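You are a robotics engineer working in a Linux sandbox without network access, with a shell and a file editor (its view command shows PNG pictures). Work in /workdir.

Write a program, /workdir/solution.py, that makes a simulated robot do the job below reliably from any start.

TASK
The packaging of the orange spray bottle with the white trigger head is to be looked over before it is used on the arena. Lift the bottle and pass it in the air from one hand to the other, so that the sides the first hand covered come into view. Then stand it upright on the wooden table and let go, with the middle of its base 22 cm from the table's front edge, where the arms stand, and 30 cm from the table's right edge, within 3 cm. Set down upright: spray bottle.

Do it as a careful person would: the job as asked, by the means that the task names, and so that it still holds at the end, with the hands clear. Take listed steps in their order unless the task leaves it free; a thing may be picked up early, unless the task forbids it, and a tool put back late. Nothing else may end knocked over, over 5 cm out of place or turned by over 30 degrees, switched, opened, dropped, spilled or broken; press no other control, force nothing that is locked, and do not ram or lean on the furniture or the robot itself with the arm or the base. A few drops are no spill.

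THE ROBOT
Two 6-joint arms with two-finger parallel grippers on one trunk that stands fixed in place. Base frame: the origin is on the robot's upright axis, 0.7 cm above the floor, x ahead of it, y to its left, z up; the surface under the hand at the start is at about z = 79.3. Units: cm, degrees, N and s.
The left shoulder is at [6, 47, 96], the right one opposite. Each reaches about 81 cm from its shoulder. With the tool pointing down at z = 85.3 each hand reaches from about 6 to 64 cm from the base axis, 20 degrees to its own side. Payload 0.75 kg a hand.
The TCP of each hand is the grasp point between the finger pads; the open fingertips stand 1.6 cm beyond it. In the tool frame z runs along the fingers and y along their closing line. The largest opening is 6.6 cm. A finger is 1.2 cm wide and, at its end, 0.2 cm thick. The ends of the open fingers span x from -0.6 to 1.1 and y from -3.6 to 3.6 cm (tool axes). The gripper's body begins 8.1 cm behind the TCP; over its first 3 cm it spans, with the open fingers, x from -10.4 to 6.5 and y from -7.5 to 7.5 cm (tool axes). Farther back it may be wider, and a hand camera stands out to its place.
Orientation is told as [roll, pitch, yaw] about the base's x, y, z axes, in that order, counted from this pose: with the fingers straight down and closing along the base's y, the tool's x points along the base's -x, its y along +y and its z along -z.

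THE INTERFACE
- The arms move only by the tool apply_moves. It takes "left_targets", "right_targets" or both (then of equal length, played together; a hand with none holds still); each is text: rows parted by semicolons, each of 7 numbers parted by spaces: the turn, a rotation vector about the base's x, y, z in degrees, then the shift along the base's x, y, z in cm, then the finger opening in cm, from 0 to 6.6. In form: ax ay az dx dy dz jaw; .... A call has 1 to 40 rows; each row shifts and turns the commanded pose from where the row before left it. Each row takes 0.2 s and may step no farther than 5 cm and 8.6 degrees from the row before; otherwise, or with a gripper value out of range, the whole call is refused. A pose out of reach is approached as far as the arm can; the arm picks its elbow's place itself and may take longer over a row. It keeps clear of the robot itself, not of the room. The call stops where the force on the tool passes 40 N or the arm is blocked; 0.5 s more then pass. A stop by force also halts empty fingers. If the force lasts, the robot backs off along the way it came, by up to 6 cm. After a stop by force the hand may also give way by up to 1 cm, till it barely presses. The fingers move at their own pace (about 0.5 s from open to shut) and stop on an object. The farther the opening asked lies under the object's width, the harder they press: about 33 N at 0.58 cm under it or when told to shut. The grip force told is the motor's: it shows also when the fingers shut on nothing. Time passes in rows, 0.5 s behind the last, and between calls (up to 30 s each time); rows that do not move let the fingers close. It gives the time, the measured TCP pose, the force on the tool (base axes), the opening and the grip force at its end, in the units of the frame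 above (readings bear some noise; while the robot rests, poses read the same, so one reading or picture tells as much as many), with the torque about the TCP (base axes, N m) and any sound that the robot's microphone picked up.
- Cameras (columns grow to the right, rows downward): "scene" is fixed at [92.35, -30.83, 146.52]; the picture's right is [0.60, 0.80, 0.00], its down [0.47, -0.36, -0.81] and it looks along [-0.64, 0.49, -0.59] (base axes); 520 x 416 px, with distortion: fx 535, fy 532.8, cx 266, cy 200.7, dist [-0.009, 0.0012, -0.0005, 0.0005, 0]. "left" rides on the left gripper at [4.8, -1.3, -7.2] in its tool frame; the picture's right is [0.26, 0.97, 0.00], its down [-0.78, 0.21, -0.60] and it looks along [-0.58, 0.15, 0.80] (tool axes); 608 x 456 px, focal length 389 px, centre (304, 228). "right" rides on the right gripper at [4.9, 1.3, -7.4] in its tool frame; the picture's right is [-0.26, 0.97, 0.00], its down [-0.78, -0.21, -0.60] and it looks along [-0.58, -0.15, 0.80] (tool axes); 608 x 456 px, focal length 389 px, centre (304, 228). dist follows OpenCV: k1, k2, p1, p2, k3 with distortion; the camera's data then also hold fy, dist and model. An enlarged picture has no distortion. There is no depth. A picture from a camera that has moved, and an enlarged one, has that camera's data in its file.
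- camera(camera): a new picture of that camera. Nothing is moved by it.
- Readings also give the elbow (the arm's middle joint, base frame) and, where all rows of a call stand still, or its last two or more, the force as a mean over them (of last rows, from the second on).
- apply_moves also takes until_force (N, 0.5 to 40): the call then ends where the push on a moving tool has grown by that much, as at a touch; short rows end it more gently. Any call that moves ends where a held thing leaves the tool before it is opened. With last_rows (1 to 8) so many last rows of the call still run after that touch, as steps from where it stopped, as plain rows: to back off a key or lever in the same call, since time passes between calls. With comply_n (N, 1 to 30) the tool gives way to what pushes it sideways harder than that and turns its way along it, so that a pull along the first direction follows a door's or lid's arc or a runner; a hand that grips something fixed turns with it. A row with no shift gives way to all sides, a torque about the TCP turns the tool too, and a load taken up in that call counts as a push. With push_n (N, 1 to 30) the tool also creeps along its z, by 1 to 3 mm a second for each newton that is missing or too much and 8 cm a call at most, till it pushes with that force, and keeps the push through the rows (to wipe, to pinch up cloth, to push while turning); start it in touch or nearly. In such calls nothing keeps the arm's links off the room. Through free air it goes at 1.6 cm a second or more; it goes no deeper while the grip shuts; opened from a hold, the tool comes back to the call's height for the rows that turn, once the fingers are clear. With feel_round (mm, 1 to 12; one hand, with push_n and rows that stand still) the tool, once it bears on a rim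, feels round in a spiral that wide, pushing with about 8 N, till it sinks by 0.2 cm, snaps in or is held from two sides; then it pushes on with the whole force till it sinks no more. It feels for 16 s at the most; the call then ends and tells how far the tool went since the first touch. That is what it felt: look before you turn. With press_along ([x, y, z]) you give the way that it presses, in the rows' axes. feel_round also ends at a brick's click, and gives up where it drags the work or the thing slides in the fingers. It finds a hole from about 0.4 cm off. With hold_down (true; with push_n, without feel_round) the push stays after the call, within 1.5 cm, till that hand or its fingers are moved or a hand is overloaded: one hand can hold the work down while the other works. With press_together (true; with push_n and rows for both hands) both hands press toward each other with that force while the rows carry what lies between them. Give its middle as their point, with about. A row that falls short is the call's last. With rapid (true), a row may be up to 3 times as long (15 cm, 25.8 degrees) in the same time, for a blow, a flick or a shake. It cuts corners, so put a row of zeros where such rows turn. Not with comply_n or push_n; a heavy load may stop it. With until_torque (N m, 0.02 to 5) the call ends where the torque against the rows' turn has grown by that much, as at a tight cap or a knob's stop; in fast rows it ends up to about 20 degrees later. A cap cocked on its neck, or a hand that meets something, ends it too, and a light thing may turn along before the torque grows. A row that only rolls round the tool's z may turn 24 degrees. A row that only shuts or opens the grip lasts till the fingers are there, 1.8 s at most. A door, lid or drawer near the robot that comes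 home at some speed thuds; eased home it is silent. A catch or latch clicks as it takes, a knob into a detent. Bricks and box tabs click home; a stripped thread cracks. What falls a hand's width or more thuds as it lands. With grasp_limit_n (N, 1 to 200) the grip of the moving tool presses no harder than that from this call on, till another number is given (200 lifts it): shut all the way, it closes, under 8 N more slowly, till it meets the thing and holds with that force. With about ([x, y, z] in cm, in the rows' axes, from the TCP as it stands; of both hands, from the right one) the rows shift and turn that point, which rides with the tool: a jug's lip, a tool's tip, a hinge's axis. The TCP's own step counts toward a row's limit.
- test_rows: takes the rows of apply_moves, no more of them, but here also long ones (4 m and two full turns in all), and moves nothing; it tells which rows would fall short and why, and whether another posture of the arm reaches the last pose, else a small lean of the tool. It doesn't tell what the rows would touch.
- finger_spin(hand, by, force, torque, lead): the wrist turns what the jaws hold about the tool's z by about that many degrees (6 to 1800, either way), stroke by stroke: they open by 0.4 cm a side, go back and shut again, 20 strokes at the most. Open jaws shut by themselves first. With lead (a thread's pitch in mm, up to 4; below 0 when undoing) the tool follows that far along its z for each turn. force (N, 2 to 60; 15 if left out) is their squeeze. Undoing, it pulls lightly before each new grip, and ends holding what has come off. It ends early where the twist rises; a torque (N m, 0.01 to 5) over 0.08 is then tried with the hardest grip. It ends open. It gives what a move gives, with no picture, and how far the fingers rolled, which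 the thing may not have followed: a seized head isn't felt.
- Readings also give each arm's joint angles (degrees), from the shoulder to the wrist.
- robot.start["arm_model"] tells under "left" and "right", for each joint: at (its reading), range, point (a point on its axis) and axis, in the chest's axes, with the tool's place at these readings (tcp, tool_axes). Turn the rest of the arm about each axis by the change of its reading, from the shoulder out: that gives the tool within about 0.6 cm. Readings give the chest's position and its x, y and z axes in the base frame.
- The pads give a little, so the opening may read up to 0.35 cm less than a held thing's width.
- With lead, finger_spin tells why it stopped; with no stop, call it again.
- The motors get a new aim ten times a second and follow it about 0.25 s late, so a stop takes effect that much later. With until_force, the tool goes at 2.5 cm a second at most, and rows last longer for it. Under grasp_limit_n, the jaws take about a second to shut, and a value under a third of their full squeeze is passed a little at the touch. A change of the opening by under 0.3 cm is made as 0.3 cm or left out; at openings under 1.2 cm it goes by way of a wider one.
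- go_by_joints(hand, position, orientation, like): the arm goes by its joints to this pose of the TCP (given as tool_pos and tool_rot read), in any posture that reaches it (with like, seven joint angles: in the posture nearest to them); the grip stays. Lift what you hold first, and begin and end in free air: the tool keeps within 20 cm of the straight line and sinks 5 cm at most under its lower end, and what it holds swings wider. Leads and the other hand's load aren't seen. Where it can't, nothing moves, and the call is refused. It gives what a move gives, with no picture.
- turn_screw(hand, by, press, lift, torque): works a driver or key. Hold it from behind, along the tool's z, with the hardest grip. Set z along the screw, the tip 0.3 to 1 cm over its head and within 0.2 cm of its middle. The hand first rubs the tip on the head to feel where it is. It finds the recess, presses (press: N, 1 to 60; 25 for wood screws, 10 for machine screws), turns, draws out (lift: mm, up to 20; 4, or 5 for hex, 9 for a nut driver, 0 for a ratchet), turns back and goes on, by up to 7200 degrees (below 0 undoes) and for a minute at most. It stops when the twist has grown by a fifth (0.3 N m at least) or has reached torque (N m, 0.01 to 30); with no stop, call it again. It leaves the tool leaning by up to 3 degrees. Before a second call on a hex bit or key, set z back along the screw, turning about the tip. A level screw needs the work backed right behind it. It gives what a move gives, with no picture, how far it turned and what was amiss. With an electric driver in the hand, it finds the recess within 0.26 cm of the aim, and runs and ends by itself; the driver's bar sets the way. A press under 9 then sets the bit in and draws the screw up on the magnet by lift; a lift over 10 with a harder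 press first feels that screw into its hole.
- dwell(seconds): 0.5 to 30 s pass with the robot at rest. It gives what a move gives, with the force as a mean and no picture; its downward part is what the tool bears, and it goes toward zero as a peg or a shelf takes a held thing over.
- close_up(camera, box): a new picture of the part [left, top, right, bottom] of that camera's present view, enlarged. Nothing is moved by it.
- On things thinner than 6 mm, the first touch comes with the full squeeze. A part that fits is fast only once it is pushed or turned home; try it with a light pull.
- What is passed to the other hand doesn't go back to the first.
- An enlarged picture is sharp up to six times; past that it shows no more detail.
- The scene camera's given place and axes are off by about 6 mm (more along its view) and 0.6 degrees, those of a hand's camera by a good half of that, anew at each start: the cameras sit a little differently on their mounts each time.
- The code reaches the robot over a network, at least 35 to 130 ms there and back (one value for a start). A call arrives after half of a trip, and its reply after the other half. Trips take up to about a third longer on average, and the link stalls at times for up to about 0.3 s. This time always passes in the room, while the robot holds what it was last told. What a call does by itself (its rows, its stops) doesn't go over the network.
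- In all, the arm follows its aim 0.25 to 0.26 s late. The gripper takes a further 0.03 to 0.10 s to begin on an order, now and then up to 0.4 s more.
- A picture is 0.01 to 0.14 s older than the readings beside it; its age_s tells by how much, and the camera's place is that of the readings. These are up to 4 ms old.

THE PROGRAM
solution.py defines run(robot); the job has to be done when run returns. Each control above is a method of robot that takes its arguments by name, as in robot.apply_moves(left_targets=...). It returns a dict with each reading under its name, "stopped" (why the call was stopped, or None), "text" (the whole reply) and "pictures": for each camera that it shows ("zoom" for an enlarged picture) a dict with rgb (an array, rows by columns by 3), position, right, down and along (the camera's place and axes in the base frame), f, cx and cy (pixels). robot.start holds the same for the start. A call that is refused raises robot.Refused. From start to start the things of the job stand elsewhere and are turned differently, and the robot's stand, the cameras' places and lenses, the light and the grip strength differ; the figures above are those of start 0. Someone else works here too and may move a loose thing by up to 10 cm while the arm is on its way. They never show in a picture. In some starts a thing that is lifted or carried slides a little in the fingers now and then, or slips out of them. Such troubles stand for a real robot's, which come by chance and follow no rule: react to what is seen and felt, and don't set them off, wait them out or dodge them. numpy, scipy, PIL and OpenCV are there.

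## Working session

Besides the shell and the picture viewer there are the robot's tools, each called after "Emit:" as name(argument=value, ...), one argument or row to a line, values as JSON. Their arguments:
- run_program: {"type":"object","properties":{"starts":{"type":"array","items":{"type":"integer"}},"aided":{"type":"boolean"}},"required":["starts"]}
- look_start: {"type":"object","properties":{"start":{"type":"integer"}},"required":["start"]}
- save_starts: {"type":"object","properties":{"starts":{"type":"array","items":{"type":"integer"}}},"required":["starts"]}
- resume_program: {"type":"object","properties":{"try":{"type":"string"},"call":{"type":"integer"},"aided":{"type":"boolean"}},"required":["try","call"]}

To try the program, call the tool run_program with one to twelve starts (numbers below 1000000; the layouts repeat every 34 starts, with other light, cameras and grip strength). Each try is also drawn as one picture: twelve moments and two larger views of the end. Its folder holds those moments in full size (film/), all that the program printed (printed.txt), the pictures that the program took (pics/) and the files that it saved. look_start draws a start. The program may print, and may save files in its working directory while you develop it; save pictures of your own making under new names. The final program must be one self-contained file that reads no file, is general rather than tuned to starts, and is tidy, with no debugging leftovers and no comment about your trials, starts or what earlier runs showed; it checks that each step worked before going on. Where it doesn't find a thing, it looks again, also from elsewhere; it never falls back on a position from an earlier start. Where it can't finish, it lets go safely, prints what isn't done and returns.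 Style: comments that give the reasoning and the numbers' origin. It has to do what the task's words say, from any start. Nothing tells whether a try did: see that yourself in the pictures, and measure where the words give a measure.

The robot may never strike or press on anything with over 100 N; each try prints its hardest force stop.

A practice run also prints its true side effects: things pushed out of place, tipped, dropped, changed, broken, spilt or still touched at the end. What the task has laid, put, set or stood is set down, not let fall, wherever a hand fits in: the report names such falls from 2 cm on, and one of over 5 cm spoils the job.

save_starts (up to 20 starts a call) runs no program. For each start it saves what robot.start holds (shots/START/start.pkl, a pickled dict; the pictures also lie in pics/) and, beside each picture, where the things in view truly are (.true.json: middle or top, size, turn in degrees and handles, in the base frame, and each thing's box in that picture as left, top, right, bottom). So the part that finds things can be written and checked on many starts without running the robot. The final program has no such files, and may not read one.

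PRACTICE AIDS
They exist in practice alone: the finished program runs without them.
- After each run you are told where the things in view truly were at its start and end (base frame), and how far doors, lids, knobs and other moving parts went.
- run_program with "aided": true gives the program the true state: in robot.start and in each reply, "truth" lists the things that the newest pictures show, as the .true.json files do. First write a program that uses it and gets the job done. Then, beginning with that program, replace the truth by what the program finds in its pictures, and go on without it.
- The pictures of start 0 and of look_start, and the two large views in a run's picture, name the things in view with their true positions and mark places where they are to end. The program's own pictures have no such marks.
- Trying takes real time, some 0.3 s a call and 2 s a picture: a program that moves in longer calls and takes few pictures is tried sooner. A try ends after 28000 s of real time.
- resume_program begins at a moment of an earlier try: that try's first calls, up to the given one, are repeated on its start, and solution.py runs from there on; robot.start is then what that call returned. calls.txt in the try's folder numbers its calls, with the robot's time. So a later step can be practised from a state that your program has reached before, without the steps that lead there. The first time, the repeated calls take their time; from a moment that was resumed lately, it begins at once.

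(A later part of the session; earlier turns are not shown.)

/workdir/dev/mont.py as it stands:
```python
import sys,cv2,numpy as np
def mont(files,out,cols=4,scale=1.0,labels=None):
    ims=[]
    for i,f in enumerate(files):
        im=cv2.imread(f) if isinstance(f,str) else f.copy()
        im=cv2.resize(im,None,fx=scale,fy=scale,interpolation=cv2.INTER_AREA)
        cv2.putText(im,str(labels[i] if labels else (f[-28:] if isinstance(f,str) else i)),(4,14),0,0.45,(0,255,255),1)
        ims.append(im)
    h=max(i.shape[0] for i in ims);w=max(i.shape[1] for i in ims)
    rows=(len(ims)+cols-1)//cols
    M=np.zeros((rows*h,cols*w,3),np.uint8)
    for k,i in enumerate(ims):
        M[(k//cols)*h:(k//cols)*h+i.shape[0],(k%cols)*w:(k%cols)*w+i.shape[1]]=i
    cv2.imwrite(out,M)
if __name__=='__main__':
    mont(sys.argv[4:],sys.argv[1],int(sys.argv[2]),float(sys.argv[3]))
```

View /workdir/dev/m1.png

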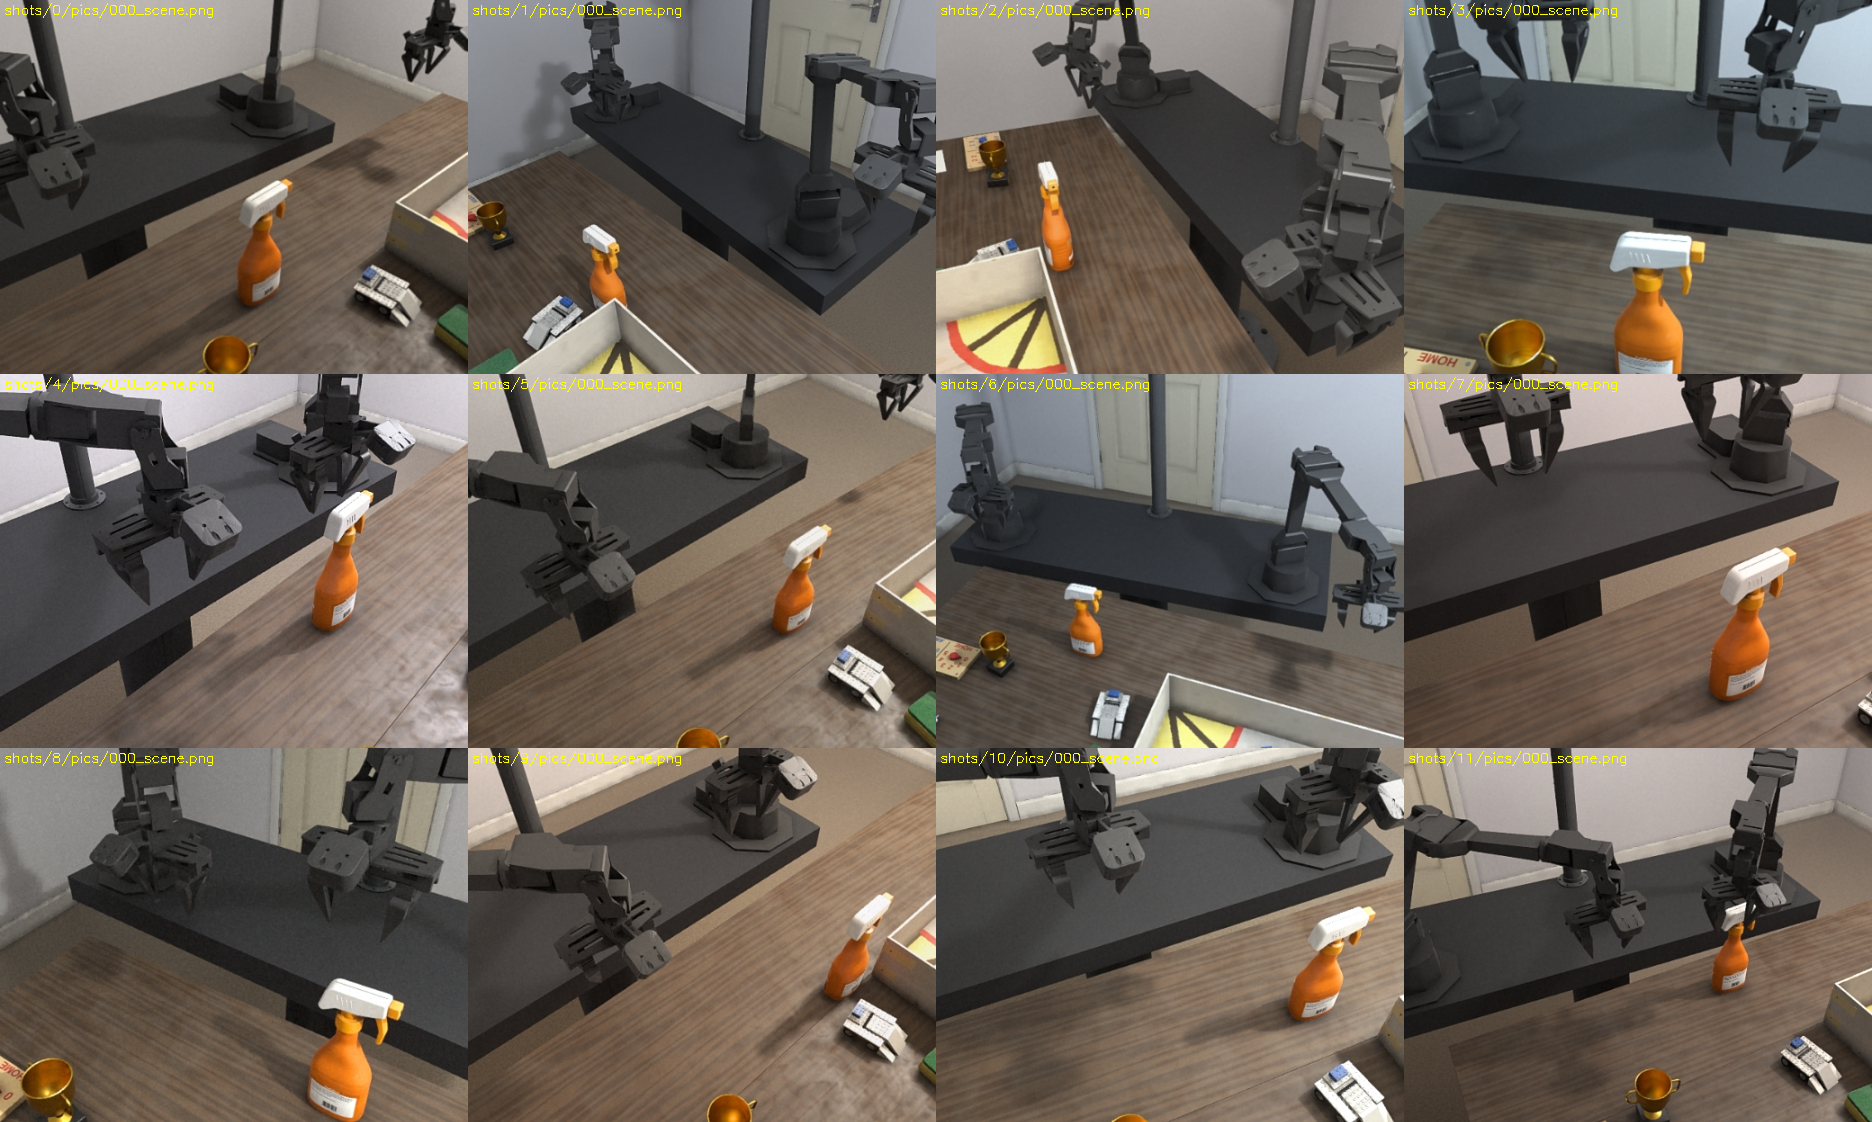

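View /workdir/dev/m2.png

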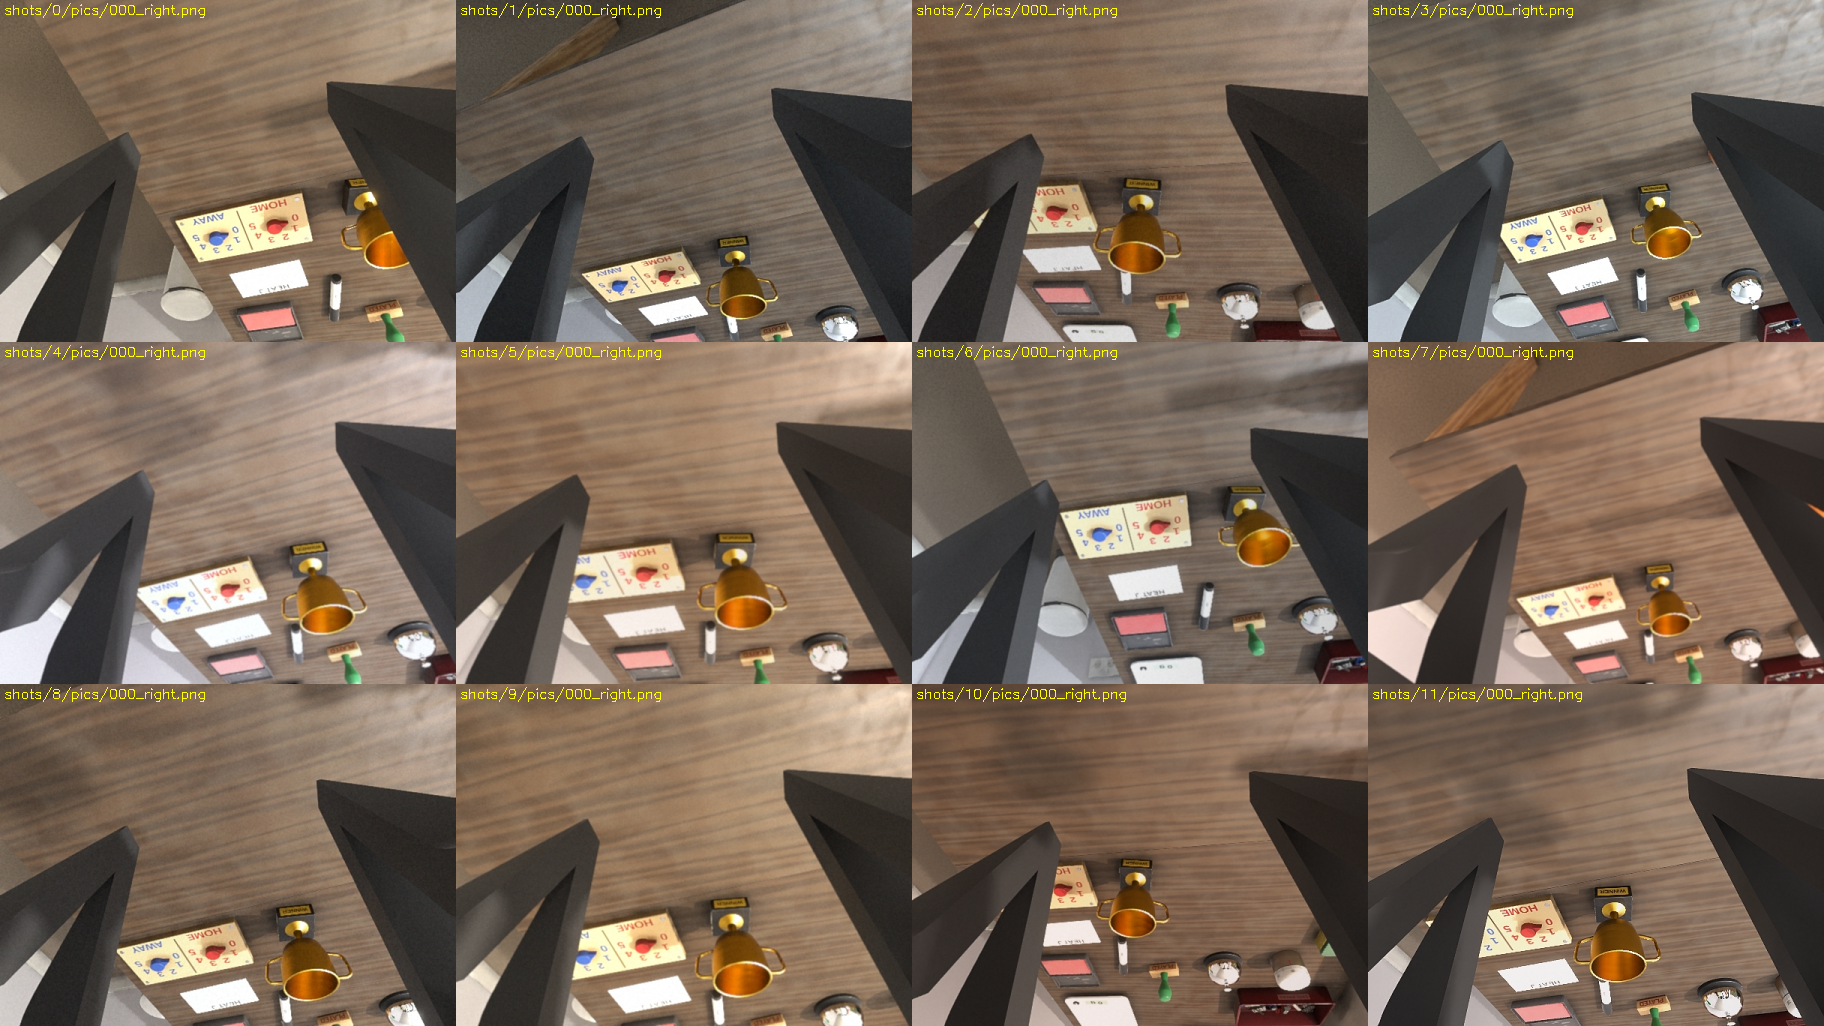

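View /workdir/dev/m3.png

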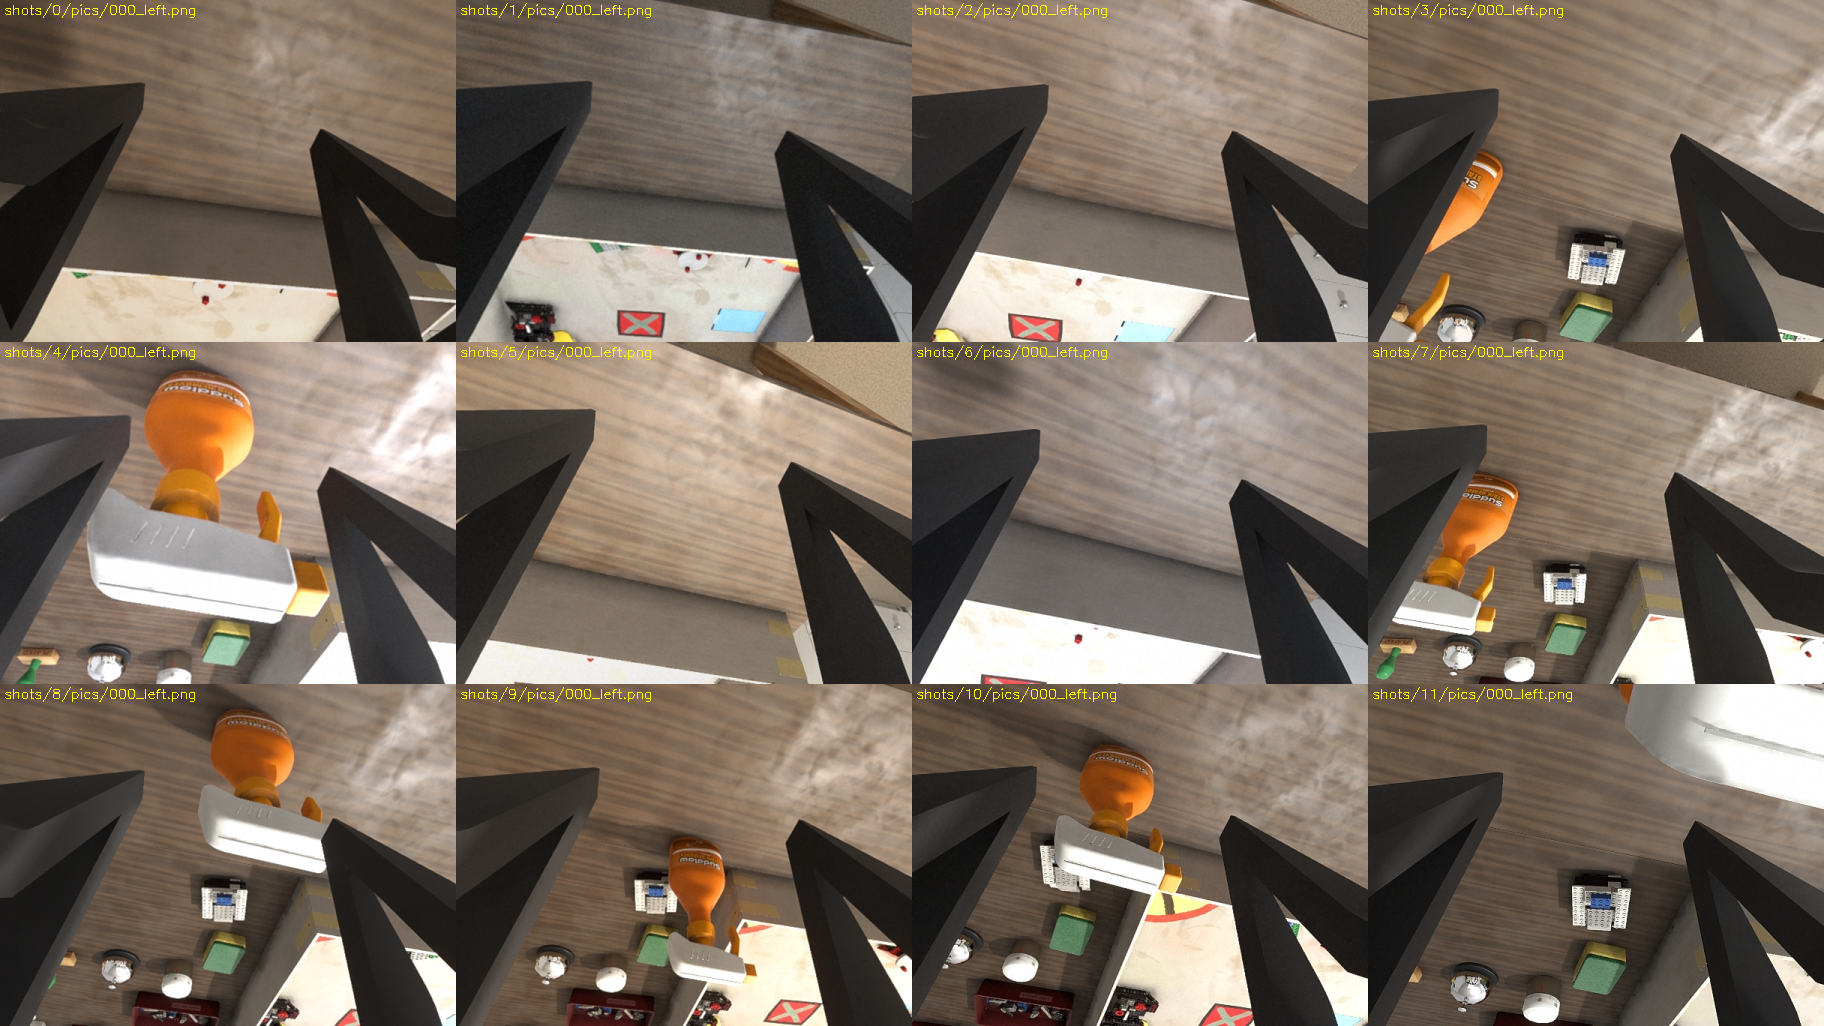

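```bash
cd /workdir; cat > dev/tab.py <<'E'
import json,pickle,numpy as np
for i in range(40):
    T={t['name']:t for t in json.load(open(f'shots/{i}/pics/000_scene.true.json'))['things']}
    d=pickle.load(open(f'shots/{i}/start.pkl','rb'))
    b=[t for n,t in T.items() if 'bottle' in n and 'trigger' not in n]
    tb=T.get('table front strip')
    tr=T.get('trophy cup')
    print(i,[(x['name'],x['centre'],x['size'],x['yaw'],x.get('box')) for x in b],tb and (tb['top'],tb['size'],tb['yaw']),tr and tr['centre'])
    print('     ',d['left_tool_pos'],d['right_tool_pos'],d['right_tool_rot'],d['pictures']['scene']['position'],d['pictures']['scene']['along'],d['pictures']['scene']['f'],d['chest position'], d['arm_model']['left']['point'][1])
names=set()
for i in range(40):
    names|={t['name'] for t in json.load(open(f'shots/{i}/pics/000_scene.true.json'))['things']}
print(names)
E
python3 dev/tab.py
```

```text
0 [('small spray bottle', [48.5, 9.0, 90.5], [9.9, 5.2, 22.5], -86.0, [263, 199, 324, 339])] ([38.7, 35.3, 79.3], [144.0, 27.0], -86.0) [61.5, -8.3, 84.5]
      [32.85, 71.42, 99.93] [36.57, -20.35, 104.53] [-0.5, 0.6, 0.0] [ 92.35 -30.83 146.52] [-0.6436  0.4889 -0.5889] 535.0 [-0.01, -0.0, 96.01] [6.0, 47.0, 0.0]
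1 [('small spray bottle', [52.7, 32.4, 91.1], [9.9, 5.2, 22.5], -84.0, [128, 249, 177, 344])] ([38.5, 37.3, 79.8], [144.0, 27.0], -84.0) [63.4, -5.2, 85.1]
      [20.88, 69.41, 112.87] [28.42, -5.71, 104.06] [-0.8, 0.3, 0.1] [ 77.    91.96 157.07] [-0.5196 -0.6324 -0.5745] 485.8 [-0.01, -0.0, 96.01] [6.0, 47.0, 0.0]
2 [('small spray bottle', [50.8, 21.4, 92.1], [9.9, 5.2, 22.5], -93.0, [113, 179, 153, 302])] ([39.6, 30.6, 80.9], [144.0, 27.0], -93.0) [56.8, -15.5, 86.2]
      [31.15, 73.35, 105.21] [33.83, -10.31, 102.6] [-0.6, 0.6, 0.1] [ 65.39 103.71 151.5 ] [-0.3731 -0.7595 -0.5329] 574.6 [0.02, 0.0, 96.0] [6.0, 47.0, 0.0]
3 [('small spray bottle', [51.3, 1.3, 90.8], [9.9, 5.2, 22.5], -90.0, [229, 258, 334, 419])] ([37.5, 31.7, 79.5], [144.0, 27.0], -90.0) [57.7, -13.2, 84.8]
      [33.47, 11.61, 101.3] [30.55, -18.03, 109.64] [-0.6, 0.4, 0.0] [ 90.64   8.07 137.69] [-0.8056 -0.1675 -0.5682] 574.6 [-0.0, 0.02, 96.01] [6.0, 47.0, 0.0]
4 [('small spray bottle', [36.1, 15.0, 90.6], [9.9, 5.2, 22.5], -86.0, [346, 129, 415, 286])] ([37.1, 32.9, 79.4], [144.0, 27.0], -86.0) [60.3, -10.5, 84.6]
      [31.91, 15.27, 101.25] [31.99, -15.2, 101.26] [-0.5, 0.4, 0.0] [ 71.89 -40.18 140.73] [-0.5866  0.5427 -0.6011] 574.6 [-0.01, -0.0, 95.99] [6.0, 47.0, 0.0]
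5 [('small spray bottle', [50.5, 17.5, 90.3], [9.9, 5.2, 22.5], -93.0, [338, 167, 404, 289])] None [61.9, -17.4, 84.3]
      [32.58, 71.69, 99.59] [37.52, -18.49, 100.85] [-0.5, 0.6, 0.0] [ 84.44 -35.59 156.25] [-0.5471  0.481  -0.6851] 535.8 [-0.0, 0.0, 96.0] [6.0, 47.0, 0.0]
6 [('small spray bottle', [43.9, 0.2, 90.9], [9.9, 5.2, 22.5], -94.0, [142, 233, 185, 314])] ([38.9, 26.5, 79.6], [144.0, 27.0], -94.0) [56.0, -19.7, 84.9]
      [37.35, 65.29, 100.25] [33.56, -28.93, 109.1] [-0.5, 0.6, 0.1] [128.38  46.22 183.84] [-0.7604 -0.2032 -0.6169] 574.6 [-0.0, 0.0, 96.0] [6.0, 47.0, 0.0]
7 [('small spray bottle', [51.4, 10.3, 91.8], [9.9, 5.2, 22.5], -87.0, [338, 192, 436, 363])] ([42.4, 35.4, 80.6], [144.0, 27.0], -87.0) None
      [31.08, 17.1, 110.54] [26.68, -11.43, 108.15] [-0.6, 0.2, 0.0] [ 88.04 -23.36 141.44] [-0.7056  0.3605 -0.6101] 574.6 [-0.01, 0.0, 96.01] [6.0, 47.0, 0.0]
8 [('small spray bottle', [35.1, 19.4, 90.8], [9.9, 5.2, 22.5], -87.0, [342, 256, 448, 416])] ([37.8, 33.3, 79.6], [144.0, 27.0], -87.0) [60.3, -10.5, 84.9]
      [31.3, 16.61, 108.23] [32.74, -13.45, 101.33] [-0.7, 0.5, 0.0] [ 80.55  34.18 143.15] [-0.667  -0.4659 -0.5814] 574.6 [0.01, -0.01, 96.0] [6.0, 47.0, 0.0]
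9 [('small spray bottle', [51.9, 28.1, 91.0], [9.9, 5.2, 22.5], -89.0, [395, 160, 473, 281])] ([37.8, 34.6, 79.7], [144.0, 27.0], -89.0) [58.6, -10.0, 85.0]
      [29.6, 19.5, 111.88] [33.84, -10.4, 101.4] [-0.7, 0.5, 0.1] [ 75.19 -28.21 158.34] [-0.4947  0.4274 -0.7567] 528.9 [-0.01, 0.02, 96.0] [6.0, 47.0, 0.0]
10 [('small spray bottle', [42.1, 24.3, 90.3], [9.9, 5.2, 22.5], -91.0, [391, 176, 488, 303])] ([35.5, 31.2, 79.1], [144.0, 27.0], -91.0) [55.0, -14.0, 84.3]
      [34.29, 23.97, 109.77] [27.76, -8.24, 106.63] [-0.6, 0.5, 0.0] [ 78.45 -17.62 154.  ] [-0.6291  0.2687 -0.7294] 555.2 [0.0, 0.01, 96.0] [6.0, 47.0, 0.0]
11 [('small spray bottle', [33.5, 21.5, 90.8], [9.9, 5.2, 22.5], -87.0, [341, 171, 391, 273])] ([36.2, 33.1, 79.6], [144.0, 27.0], -87.0) [58.7, -10.7, 84.8]
      [38.08, 17.41, 101.31] [34.02, -9.65, 101.3] [-0.7, 0.4, 0.0] [107.47 -34.04 163.46] [-0.7317  0.3252 -0.5991] 574.6 [-0.0, 0.01, 96.0] [6.0, 47.0, 0.0]
12 [('small spray bottle', [56.9, 25.4, 91.3], [9.9, 5.2, 22.5], -88.0, [317, 218, 383, 330])] ([44.1, 37.7, 80.0], [144.0, 27.0], -88.0) [66.0, -6.4, 85.3]
      [28.52, 75.72, 106.15] [34.08, -9.43, 101.76] [-0.6, 0.5, 0.1] [104.57 -10.62 158.04] [-0.6962  0.3138 -0.6456] 504.0 [0.02, 0.01, 95.99] [6.0, 47.0, 0.0]
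13 [('small spray bottle', [54.7, 4.4, 91.4], [9.9, 5.2, 22.5], -84.0, [123, 148, 162, 263])] ([42.5, 21.3, 80.2], [144.0, 27.0], -84.0) [67.3, -21.2, 85.4]
      [36.57, 66.94, 105.0] [30.91, -17.25, 106.95] [-0.6, 0.5, 0.1] [ 66.61  97.68 149.62] [-0.3104 -0.7884 -0.5311] 574.6 [-0.0, -0.01, 96.01] [6.0, 47.0, 0.0]
14 [('small spray bottle', [45.1, 27.8, 92.0], [9.9, 5.2, 22.5], -85.0, [379, 107, 428, 252])] ([37.8, 34.2, 80.7], [144.0, 27.0], -85.0) [61.4, -9.0, 86.0]
      [30.58, 18.04, 111.22] [28.32, -6.27, 105.34] [-0.8, 0.4, 0.0] [ 56.58 -48.2  146.2 ] [-0.3318  0.7123 -0.6185] 569.2 [0.01, 0.01, 96.01] [6.0, 47.0, 0.0]
15 [('small spray bottle', [36.9, 13.5, 90.8], [9.9, 5.2, 22.5], -84.0, [159, 239, 235, 361])] ([36.6, 38.3, 79.6], [144.0, 27.0], -84.0) [60.9, -4.5, 84.8]
      [35.53, 22.1, 103.89] [33.31, -11.83, 101.33] [-0.3, 0.6, 0.2] [ -2.82  29.52 159.  ] [ 0.539  -0.3787 -0.7524] 574.6 [0.01, 0.0, 96.01] [6.0, 47.0, 0.0]
16 [('small spray bottle', [47.4, 12.5, 90.4], [9.9, 5.2, 22.5], -95.0, [183, 172, 211, 260])] ([43.5, 28.7, 79.1], [144.0, 27.0], -95.0) [59.6, -17.9, 84.4]
      [41.62, 76.59, 100.27] [30.83, -17.55, 107.37] [-0.6, 0.4, 0.0] [ 98.02 124.17 165.97] [-0.4672 -0.7191 -0.5144] 574.6 [-0.01, -0.0, 96.0] [6.0, 47.0, 0.0]
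17 [('small spray bottle', [33.8, 19.6, 91.3], [9.9, 5.2, 22.5], -84.0, [337, 168, 428, 312])] ([37.6, 35.1, 80.0], [144.0, 27.0], -84.0) [61.9, -7.7, 85.3]
      [35.54, 22.17, 106.36] [34.76, -6.64, 101.65] [-0.7, 0.5, 0.0] [ 87.62  -5.23 145.1 ] [-0.7667  0.1214 -0.6304] 574.6 [-0.01, -0.01, 95.99] [6.0, 47.0, 0.0]
18 [('small spray bottle', [50.5, 19.1, 91.3], [9.9, 5.2, 22.5], -91.0, [337, 163, 372, 248])] ([40.1, 25.1, 80.0], [144.0, 27.0], -91.0) [59.6, -20.1, 85.3]
      [33.12, 71.3, 104.01] [31.36, -16.44, 105.87] [-0.4, 0.5, 0.1] [ 46.23 -41.04 171.7 ] [-0.1709  0.5687 -0.8046] 408.6 [0.0, 0.02, 95.99] [6.0, 47.0, 0.0]
19 [('small spray bottle', [42.8, 8.3, 90.5], [9.9, 5.2, 22.5], -91.0, [181, 223, 225, 302])] ([40.8, 24.5, 79.3], [144.0, 27.0], -91.0) [59.7, -21.0, 84.5]
      [36.06, 67.71, 106.69] [29.42, -19.76, 110.37] [-0.5, 0.3, 0.0] [136.37  25.26 178.43] [-0.8006 -0.0344 -0.5982] 548.5 [0.02, 0.0, 95.98] [6.0, 47.0, 0.0]
20 [('small spray bottle', [49.8, 18.4, 90.3], [9.9, 5.2, 22.5], -93.0, [231, 249, 265, 365])] ([44.6, 31.8, 79.0], [144.0, 27.0], -93.0) [62.4, -14.2, 84.3]
      [31.72, 72.86, 106.07] [32.54, -13.84, 100.81] [-0.6, 0.5, 0.1] [ 78.92  84.94 162.35] [-0.3667 -0.7415 -0.562 ] 574.6 [0.01, -0.01, 95.98] [6.0, 47.0, 0.0]
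21 [('small spray bottle', [42.5, 7.4, 90.4], [9.9, 5.2, 22.5], -85.0, [273, 237, 369, 400])] ([40.4, 34.7, 79.1], [144.0, 27.0], -85.0) [64.2, -8.4, 84.4]
      [31.79, 15.72, 104.89] [31.16, -16.93, 109.82] [-0.5, 0.4, 0.0] [ 86.95  22.59 139.09] [-0.7451 -0.3531 -0.5658] 574.6 [0.01, 0.0, 95.99] [6.0, 47.0, 0.0]
22 [('small spray bottle', [41.3, 9.9, 91.0], [9.9, 5.2, 22.5], -85.0, [335, 118, 387, 237])] ([39.8, 17.1, 79.8], [144.0, 27.0], -85.0) [63.6, -26.0, 85.0]
      [27.92, 8.18, 107.04] [35.31, -22.4, 103.92] [-0.4, 0.5, 0.1] [ 65.21 -49.8  155.1 ] [-0.4086  0.5222 -0.7486] 491.4 [-0.01, 0.03, 95.99] [6.0, 47.0, 0.0]
23 [('small spray bottle', [38.0, 12.8, 91.8], [9.9, 5.2, 22.5], -89.0, [320, 160, 371, 265])] ([37.7, 33.6, 80.6], [144.0, 27.0], -89.0) [58.1, -11.2, 85.8]
      [33.39, 11.94, 102.33] [33.71, -10.6, 102.25] [-0.8, 0.4, 0.1] [ 85.35 -51.64 173.81] [-0.5298  0.4823 -0.6977] 574.6 [-0.01, -0.01, 96.02] [6.0, 47.0, 0.0]
24 [('small spray bottle', [46.0, 7.9, 90.8], [9.9, 5.2, 22.5], -89.0, [321, 130, 386, 271])] None [61.5, -17.3, 84.8]
      [33.06, 12.78, 101.37] [31.36, -16.57, 109.4] [-0.7, 0.5, 0.0] [ 58.65 -37.63 157.36] [-0.2997  0.4886 -0.8194] 572.8 [0.01, -0.02, 96.0] [6.0, 47.0, 0.0]
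25 [('small spray bottle', [47.2, 16.5, 90.7], [9.9, 5.2, 22.5], -91.0, [381, 170, 470, 307])] ([36.7, 31.9, 79.5], [144.0, 27.0], -91.0) [55.8, -13.4, 84.8]
      [36.32, 20.83, 105.83] [32.11, -14.93, 103.92] [-0.6, 0.6, 0.0] [ 66.77 -30.54 155.92] [-0.464   0.4239 -0.7778] 574.6 [-0.0, -0.01, 95.99] [6.0, 47.0, 0.0]
26 [('small spray bottle', [49.1, 11.2, 91.7], [9.9, 5.2, 22.5], -84.0, [300, 172, 339, 275])] None None
      [36.23, 67.39, 105.33] [29.8, -19.2, 111.24] [-0.5, 0.5, 0.0] [108.67 -65.86 171.91] [-0.5593  0.5653 -0.6063] 574.6 [-0.01, 0.01, 95.99] [6.0, 47.0, 0.0]
27 [('small spray bottle', [37.5, 18.0, 91.3], [9.9, 5.2, 22.5], -85.0, [348, 117, 405, 263])] ([38.1, 32.6, 80.1], [144.0, 27.0], -85.0) [61.6, -10.7, 85.3]
      [31.33, 16.57, 105.89] [33.61, -10.99, 101.76] [-0.7, 0.4, 0.0] [ 58.06 -43.35 150.56] [-0.3869  0.5874 -0.7108] 566.0 [0.01, 0.0, 96.0] [6.0, 47.0, 0.0]
28 [('small spray bottle', [48.9, 31.4, 92.0], [9.9, 5.2, 22.5], -85.0, [415, 141, 485, 293])] ([39.8, 38.4, 80.8], [144.0, 27.0], -85.0) [63.6, -4.8, 86.0]
      [33.48, 25.14, 111.23] [28.46, -5.88, 107.09] [-0.5, 0.3, 0.1] [ 80.6  -37.47 141.49] [-0.5846  0.5912 -0.5557] 574.6 [-0.01, 0.01, 96.0] [6.0, 47.0, 0.0]
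29 [('small spray bottle', [41.9, 19.6, 91.2], [9.9, 5.2, 22.5], -87.0, [345, 161, 429, 319])] ([39.2, 34.5, 79.9], [144.0, 27.0], -87.0) [61.5, -9.4, 85.2]
      [36.3, 20.79, 101.8] [26.95, -10.72, 106.59] [-0.7, 0.4, 0.1] [ 84.25 -24.78 140.85] [-0.6905  0.4073 -0.5978] 574.6 [0.0, -0.01, 95.99] [6.0, 47.0, 0.0]
30 [('small spray bottle', [43.4, 2.4, 90.5], [9.9, 5.2, 22.5], -87.0, [269, 228, 363, 346])] ([41.0, 33.2, 79.3], [144.0, 27.0], -87.0) [63.1, -10.8, 84.5]
      [33.01, 12.9, 101.03] [30.98, -17.27, 108.55] [-0.5, 0.4, 0.0] [ 78.21  -5.29 154.08] [-0.6228  0.0373 -0.7815] 574.6 [0.0, -0.01, 95.99] [6.0, 47.0, 0.0]
31 [('small spray bottle', [40.8, 10.4, 90.7], [9.9, 5.2, 22.5], -89.0, [318, 138, 377, 286])] ([42.6, 33.9, 79.5], [144.0, 27.0], -89.0) [63.6, -10.7, 84.8]
      [33.73, 10.92, 104.09] [32.59, -13.94, 101.32] [-0.5, 0.3, 0.1] [ 58.13 -41.33 152.43] [-0.3389  0.5681 -0.75  ] 574.6 [0.01, -0.02, 95.99] [6.0, 47.0, 0.0]
32 [('small spray bottle', [47.1, 2.0, 90.2], [9.9, 5.2, 22.5], -97.0, [350, 147, 430, 307])] ([45.4, 21.2, 79.0], [144.0, 27.0], -97.0) [59.9, -25.8, 84.3]
      [34.32, 8.58, 100.73] [30.09, -18.64, 112.33] [-0.5, 0.4, 0.1] [ 70.71 -52.19 141.64] [-0.4997  0.6009 -0.6239] 574.6 [0.0, -0.01, 96.0] [6.0, 47.0, 0.0]
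33 [('small spray bottle', [47.3, 22.5, 91.8], [9.9, 5.2, 22.5], -90.0, [354, 142, 396, 249])] ([43.1, 30.7, 80.5], [144.0, 27.0], -90.0) [63.1, -14.3, 85.8]
      [30.36, 18.22, 108.46] [33.06, -12.85, 102.37] [-0.5, 0.4, 0.1] [ 85.12 -69.77 163.27] [-0.4628  0.6572 -0.5949] 574.6 [0.01, -0.0, 95.99] [6.0, 47.0, 0.0]
34 [('small spray bottle', [48.5, 9.0, 91.4], [9.9, 5.2, 22.5], -86.0, [161, 228, 211, 310])] ([38.7, 35.3, 80.1], [144.0, 27.0], -86.0) [61.5, -8.3, 85.4]
      [32.88, 71.41, 100.66] [32.7, -13.53, 101.88] [-0.6, 0.5, 0.1] [102.16  22.91 161.03] [-0.7323  0.0257 -0.6805] 421.2 [-0.01, 0.01, 96.0] [6.0, 47.0, 0.0]
35 [('small spray bottle', [52.7, 32.4, 91.4], [9.9, 5.2, 22.5], -84.0, [358, 232, 431, 330])] ([38.5, 37.3, 80.2], [144.0, 27.0], -84.0) [63.4, -5.2, 85.4]
      [20.89, 69.36, 111.84] [28.46, -5.54, 105.47] [-0.7, 0.4, 0.1] [ 89.36  -8.98 169.31] [-0.608   0.2768 -0.7441] 515.9 [-0.02, 0.01, 96.01] [6.0, 47.0, 0.0]
36 [('small spray bottle', [50.8, 21.4, 92.2], [9.9, 5.2, 22.5], -93.0, [388, 173, 455, 307])] ([39.6, 30.6, 81.0], [144.0, 27.0], -93.0) [56.8, -15.5, 86.2]
      [31.09, 73.28, 101.68] [33.93, -9.94, 102.63] [-0.6, 0.6, 0.1] [ 81.48 -43.87 150.35] [-0.5649  0.572  -0.5947] 558.5 [0.0, 0.01, 96.0] [6.0, 47.0, 0.0]
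37 [('small spray bottle', [51.3, 1.3, 90.8], [9.9, 5.2, 22.5], -90.0, [95, 202, 150, 279])] ([37.5, 31.7, 79.6], [144.0, 27.0], -90.0) [57.7, -13.2, 84.8]
      [35.59, 68.04, 100.26] [35.94, -21.43, 103.8] [-0.5, 0.4, 0.0] [ 80.28  55.5  174.5 ] [-0.5165 -0.3327 -0.789 ] 467.5 [-0.01, -0.01, 96.0] [6.0, 47.0, 0.0]
38 [('small spray bottle', [36.1, 15.0, 91.3], [9.9, 5.2, 22.5], -86.0, [312, 133, 377, 265])] ([37.1, 32.9, 80.1], [144.0, 27.0], -86.0) [60.3, -10.5, 85.3]
      [32.17, 14.78, 106.3] [27.13, -10.28, 109.0] [-0.5, 0.2, -0.1] [ 62.81 -30.46 157.04] [-0.4213  0.4411 -0.7924] 538.3 [0.01, -0.02, 96.02] [6.0, 47.0, 0.0]
39 [('small spray bottle', [50.5, 17.5, 91.0], [9.9, 5.2, 22.5], -93.0, [229, 133, 261, 207])] ([44.1, 28.6, 79.8], [144.0, 27.0], -93.0) [61.9, -17.4, 85.0]
      [32.6, 71.71, 100.25] [32.56, -13.87, 101.6] [-0.5, 0.5, 0.1] [  2.43  82.38 166.76] [ 0.3511 -0.578  -0.7366] 404.7 [-0.0, -0.01, 96.0] [6.0, 47.0, 0.0]
{'table front strip', 'red score dial', 'white flipper toy robot', 'grey scoop of the green robot', 'red spinner toy robot front wheels', 'small spray bottle', 'blue armour brick', 'white flipper toy robot rear wheels', 'green flipper toy robot front wheels', 'thin black rod', 'yellow armour brick', 'green flipper toy robot', 'green flipper toy robot rear wheels', 'blue score dial', 'grey scoop of the white robot', 'white flipper toy robot front wheels', 'red spinner toy robot', 'sponge', 'red spinner toy robot rear wheels', 'small spray bottle trigger', 'grey flywheel', 'trophy cup'}
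```

Emit:
look_start(
  start=3,
)

```text
time_s: 0.0
left_tool_pos: [33.47, 11.61, 101.3]
left_tool_rot: [0.6, 0.5, 0.0]
left_contact_force: [-1.4, 0.8, -0.2]
left_wrist_torque: [-0.06, 0.05, 0.02]
left_gripper_width: 6.61
left_finger_force: 0.0
left_joint angles: [52.2, 18.3, 0.0, 74.2, 0.1, 88.2, 52.1]
left_elbow: [15.3, 35.1, 122.62]
right_tool_pos: [30.55, -18.03, 109.64]
right_tool_rot: [-0.6, 0.4, 0.0]
right_contact_force: [-0.2, 0.0, 0.6]
right_wrist_torque: [-0.03, -0.02, -0.01]
right_gripper_width: 6.61
right_finger_force: 0.1
right_joint angles: [49.8, 4.9, 0.0, 77.0, 0.0, 98.8, 49.7]
right_elbow: [11.49, -40.51, 125.39]
chest position: [-0.0, 0.02, 96.01]
chest axes: [[1.0, -0.0002, 0.0], [0.0002, 1.0, 0.0], [0.0, 0.0, 1.0]]
pictures: runs/003_start3/pics/000_scene.png, runs/003_start3/pics/000_right.png, runs/003_start3/pics/000_left.png
```

```bash
cd /workdir; cat > solution.py <<'E'
import numpy as np, pickle
def run(robot):
    T={t['name']:t for t in (robot.start['truth']['things'] if isinstance(robot.start['truth'],dict) else robot.start['truth'])}
    b=T['small spray bottle']
    print(b)
    p=robot.start['pictures']['scene']
    d=np.array(b['centre'])-p['position']
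    z=d@p['along']
    u=p['cx']+p['f']*(d@p['right'])/z; v=p['cy']+p['f']*(d@p['down'])/z
    h=p['f']*13/z
    box=[max(0,u-h*1.25),max(0,v-h),min(520,u+h*1.25),min(416,v+h)]
    r=robot.close_up(camera='scene',box=[int(x) for x in box])
    print(r['text']); print(r.keys()); print({k:v for k,v in r['pictures']['zoom'].items() if k!='rgb'}, r['pictures']['zoom']['rgb'].shape)
    pickle.dump((r,b),open('zoom.pkl','wb'))
    print([a for a in dir(robot) if not a.startswith('_')])
E
```

```text
(no output)
```

Emit:
run_program(
  starts=[21,2,17],
  aided=true,
)

```text
start 21: the program ran to its end; ended at 0 s after 1 calls; force stops 0; side effects: none; picture: runs/004_start21/film.png
truly, at the start (base frame, cm): small spray bottle middle [42.5, 7.4, 90.4], turned -85.0 degrees; table front strip top [40.4, 34.7, 79.1], turned -85.0 degrees; small spray bottle trigger middle [42.3, 10.5, 97.1], turned to -0.0 degrees (shut 0.0, open 20.0); blue armour brick middle [61.9, 24.0, 83.3], turned 15.0 degrees; white flipper toy robot rear wheels middle [62.3, 24.1, 80.3], turned to -0.0 degrees (shut 0.0, open 360.0); white flipper toy robot middle [65.9, 25.1, 81.0], turned 15.0 degrees; trophy cup middle [64.2, -8.4, 84.4], turned -95.0 degrees; grey scoop of the white robot middle [67.5, 25.5, 81.6], turned to -0.0 degrees (shut 0.0, open 70.0)
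truly, at the end (base frame, cm): small spray bottle middle [42.5, 7.4, 90.4], turned -85.0 degrees; table front strip top [40.4, 34.7, 79.1], turned -85.0 degrees; small spray bottle trigger middle [42.3, 10.5, 97.1], turned to -0.0 degrees (shut 0.0, open 20.0); blue armour brick middle [61.9, 24.0, 83.3], turned 15.0 degrees; white flipper toy robot rear wheels middle [62.3, 24.1, 80.3], turned to -0.0 degrees (shut 0.0, open 360.0); white flipper toy robot middle [65.9, 25.1, 81.0], turned 15.0 degrees; trophy cup middle [64.2, -8.4, 84.4], turned -95.0 degrees; grey scoop of the white robot middle [67.5, 25.5, 81.6], turned to -0.0 degrees (shut 0.0, open 70.0)
truly, parts that move: small spray bottle trigger turns from 0 (shut) to 20 (open) degrees: -0 at the start, -0 to -0 on the way, -0 at the end; white flipper toy robot rear wheels turns from 0 (shut) to 360 (open) degrees: -0 at the start, -0 to -0 on the way, -0 at the end; grey scoop of the white robot turns from 0 (shut) to 70 (open) degrees: -0 at the start, -0 to -0 on the way, -0 at the end
{'name': 'small spray bottle', 'centre': [42.5, 7.4, 90.4], 'size': [9.9, 5.2, 22.5], 'yaw': -85.0, 'tilt': 0, 'foot_top_z': [79.1, 101.6]}
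1.83 times; it has an f, cx and cy of its own
dict_keys(['stopped', 'text', '1.83 times; it has an f, cx and cy of its own', 'truth', 'pictures'])
{'position': array([ 86.95,  22.59, 139.09]), 'right': array([-0.4282,  0.9037,  0.    ]), 'down': array([ 0.5113,  0.2423, -0.8245]), 'along': array([-0.7451, -0.3531, -0.5658]), 'f': 1053.5, 'cx': 176.4, 'cy': 14.6, 'age_s': 0.117} (417, 520, 3)
['Refused', 'start']

start 2: the program ran to its end; ended at 0 s after 1 calls; force stops 0; side effects: none; picture: runs/004_start2/film.png
truly, at the start (base frame, cm): small spray bottle middle [50.8, 21.4, 92.1], turned -93.0 degrees; table front strip top [39.6, 30.6, 80.9], turned -93.0 degrees; trophy cup middle [56.8, -15.5, 86.2], turned -103.0 degrees; red score dial middle [57.8, -28.3, 82.6], turned to 0.0 degrees (shut 0.0, open 200.0); small spray bottle trigger middle [51.0, 24.5, 98.9], turned to -0.0 degrees (shut 0.0, open 20.0); blue armour brick middle [59.3, 16.9, 85.1], turned 7.0 degrees; blue score dial middle [57.2, -37.4, 82.6], turned to 0.0 degrees (shut 0.0, open 200.0); grey flywheel middle [70.0, 71.9, 85.3], turned to 0.0 degrees (shut 0.0, open 360.0); white flipper toy robot middle [63.4, 17.4, 82.8], turned 7.0 degrees
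truly, at the end (base frame, cm): small spray bottle middle [50.8, 21.4, 92.1], turned -93.0 degrees; table front strip top [39.6, 30.6, 80.9], turned -93.0 degrees; trophy cup middle [56.8, -15.5, 86.2], turned -103.0 degrees; red score dial middle [57.8, -28.3, 82.6], turned to 0.0 degrees (shut 0.0, open 200.0); small spray bottle trigger middle [51.0, 24.5, 98.9], turned to -0.0 degrees (shut 0.0, open 20.0); blue armour brick middle [59.3, 16.9, 85.1], turned 7.0 degrees; blue score dial middle [57.2, -37.4, 82.6], turned to 0.0 degrees (shut 0.0, open 200.0); grey flywheel middle [70.0, 71.9, 85.3], turned to 0.0 degrees (shut 0.0, open 360.0); white flipper toy robot middle [63.4, 17.4, 82.8], turned 7.0 degrees
truly, parts that move: red score dial turns from 0 (shut) to 200 (open) degrees: 0 at the start, 0 to 0 on the way, 0 at the end; small spray bottle trigger turns from 0 (shut) to 20 (open) degrees: -0 at the start, -0 to -0 on the way, -0 at the end; blue score dial turns from 0 (shut) to 200 (open) degrees: 0 at the start, 0 to 0 on the way, 0 at the end; grey flywheel turns from 0 (shut) to 360 (open) degrees: 0 at the start, 0 to 0 on the way, 0 at the end
{'name': 'small spray bottle', 'centre': [50.8, 21.4, 92.1], 'size': [9.9, 5.2, 22.5], 'yaw': -93.0, 'tilt': 0, 'foot_top_z': [80.9, 103.4]}
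2.76 times; it has an f, cx and cy of its own
dict_keys(['stopped', 'text', '2.76 times; it has an f, cx and cy of its own', 'truth', 'pictures'])
{'position': array([ 65.39, 103.71, 151.5 ]), 'right': array([-0.8975,  0.4409,  0.    ]), 'down': array([ 0.235 ,  0.4783, -0.8461]), 'along': array([-0.3731, -0.7595, -0.5329]), 'f': 1587.8, 'cx': 632.2, 'cy': 90.7, 'age_s': 0.105} (417, 520, 3)
['Refused', 'start']

start 17: the program ran to its end; ended at 0 s after 1 calls; force stops 0; side effects: none; picture: runs/004_start17/film.png
truly, at the start (base frame, cm): small spray bottle middle [33.8, 19.6, 91.3], turned -84.0 degrees; table front strip top [37.6, 35.1, 80.0], turned -84.0 degrees; small spray bottle trigger middle [33.5, 22.7, 98.0], turned to -0.0 degrees (shut 0.0, open 20.0); blue armour brick middle [59.3, 24.7, 84.2], turned 16.0 degrees; trophy cup middle [61.9, -7.7, 85.3], turned -94.0 degrees; white flipper toy robot rear wheels middle [59.7, 24.8, 81.2], turned to -0.0 degrees (shut 0.0, open 360.0); white flipper toy robot middle [63.2, 25.8, 81.9], turned 16.0 degrees; grey scoop of the white robot middle [64.9, 26.2, 82.5], turned to -0.0 degrees (shut 0.0, open 70.0); red score dial middle [64.9, -20.2, 81.7], turned to 0.0 degrees (shut 0.0, open 200.0)
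truly, at the end (base frame, cm): small spray bottle middle [33.8, 19.6, 91.3], turned -84.0 degrees; table front strip top [37.6, 35.1, 80.0], turned -84.0 degrees; small spray bottle trigger middle [33.5, 22.7, 98.0], turned to -0.0 degrees (shut 0.0, open 20.0); blue armour brick middle [59.3, 24.7, 84.2], turned 16.0 degrees; trophy cup middle [61.9, -7.7, 85.3], turned -94.0 degrees; white flipper toy robot rear wheels middle [59.7, 24.8, 81.2], turned to -0.0 degrees (shut 0.0, open 360.0); white flipper toy robot middle [63.2, 25.8, 81.9], turned 16.0 degrees; grey scoop of the white robot middle [64.9, 26.2, 82.5], turned to -0.0 degrees (shut 0.0, open 70.0); red score dial middle [64.9, -20.2, 81.7], turned to 0.0 degrees (shut 0.0, open 200.0)
truly, parts that move: small spray bottle trigger turns from 0 (shut) to 20 (open) degrees: -0 at the start, -0 to -0 on the way, -0 at the end; white flipper toy robot rear wheels turns from 0 (shut) to 360 (open) degrees: -0 at the start, -0 to -0 on the way, -0 at the end; grey scoop of the white robot turns from 0 (shut) to 70 (open) degrees: -0 at the start, -0 to -0 on the way, -0 at the end; red score dial turns from 0 (shut) to 200 (open) degrees: 0 at the start, 0 to 0 on the way, 0 at the end
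{'name': 'small spray bottle', 'centre': [33.8, 19.6, 91.3], 'size': [9.9, 5.2, 22.5], 'yaw': -84.0, 'tilt': 0, 'foot_top_z': [80.0, 102.5]}
2.17 times; it has an f, cx and cy of its own
dict_keys(['stopped', 'text', '2.17 times; it has an f, cx and cy of its own', 'truth', 'pictures'])
{'position': array([ 87.62,  -5.23, 145.1 ]), 'right': array([0.1564, 0.9877, 0.    ]), 'down': array([ 0.6227, -0.0986, -0.7763]), 'along': array([-0.7667,  0.1214, -0.6304]), 'f': 1247.8, 'cx': 4.4, 'cy': 117.1, 'age_s': 0.06} (417, 520, 3)
['Refused', 'start']
```

```bash
cd /workdir; find runs/004_start21 | head -40; python3 dev/mont.py dev/m1.png 3 1.3 runs/004_start{21,2,17}/pics/*zoom*.png
```

```text
runs/004_start21
runs/004_start21/film
runs/004_start21/film/01_0s.png
runs/004_start21/film/11_0s.png
runs/004_start21/film/09_0s.png
runs/004_start21/film/03_0s.png
runs/004_start21/film/06_0s.png
runs/004_start21/film/02_0s.png
runs/004_start21/film/00_0s.png
runs/004_start21/film/04_0s.png
runs/004_start21/film/10_0s.png
runs/004_start21/film/08_0s.png
runs/004_start21/film/07_0s.png
runs/004_start21/film/05_0s.png
runs/004_start21/zoom.pkl
runs/004_start21/calls.txt
runs/004_start21/solution.py
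runs/004_start21/printed.txt
runs/004_start21/pics
runs/004_start21/pics/000_scene.png
runs/004_start21/pics/000_left.json
runs/004_start21/pics/000_left.png
runs/004_start21/pics/000_scene.json
runs/004_start21/pics/000_right.png
runs/004_start21/pics/001_zoom.png
runs/004_start21/pics/001_zoom.json
runs/004_start21/pics/000_right.json
runs/004_start21/film.png
```

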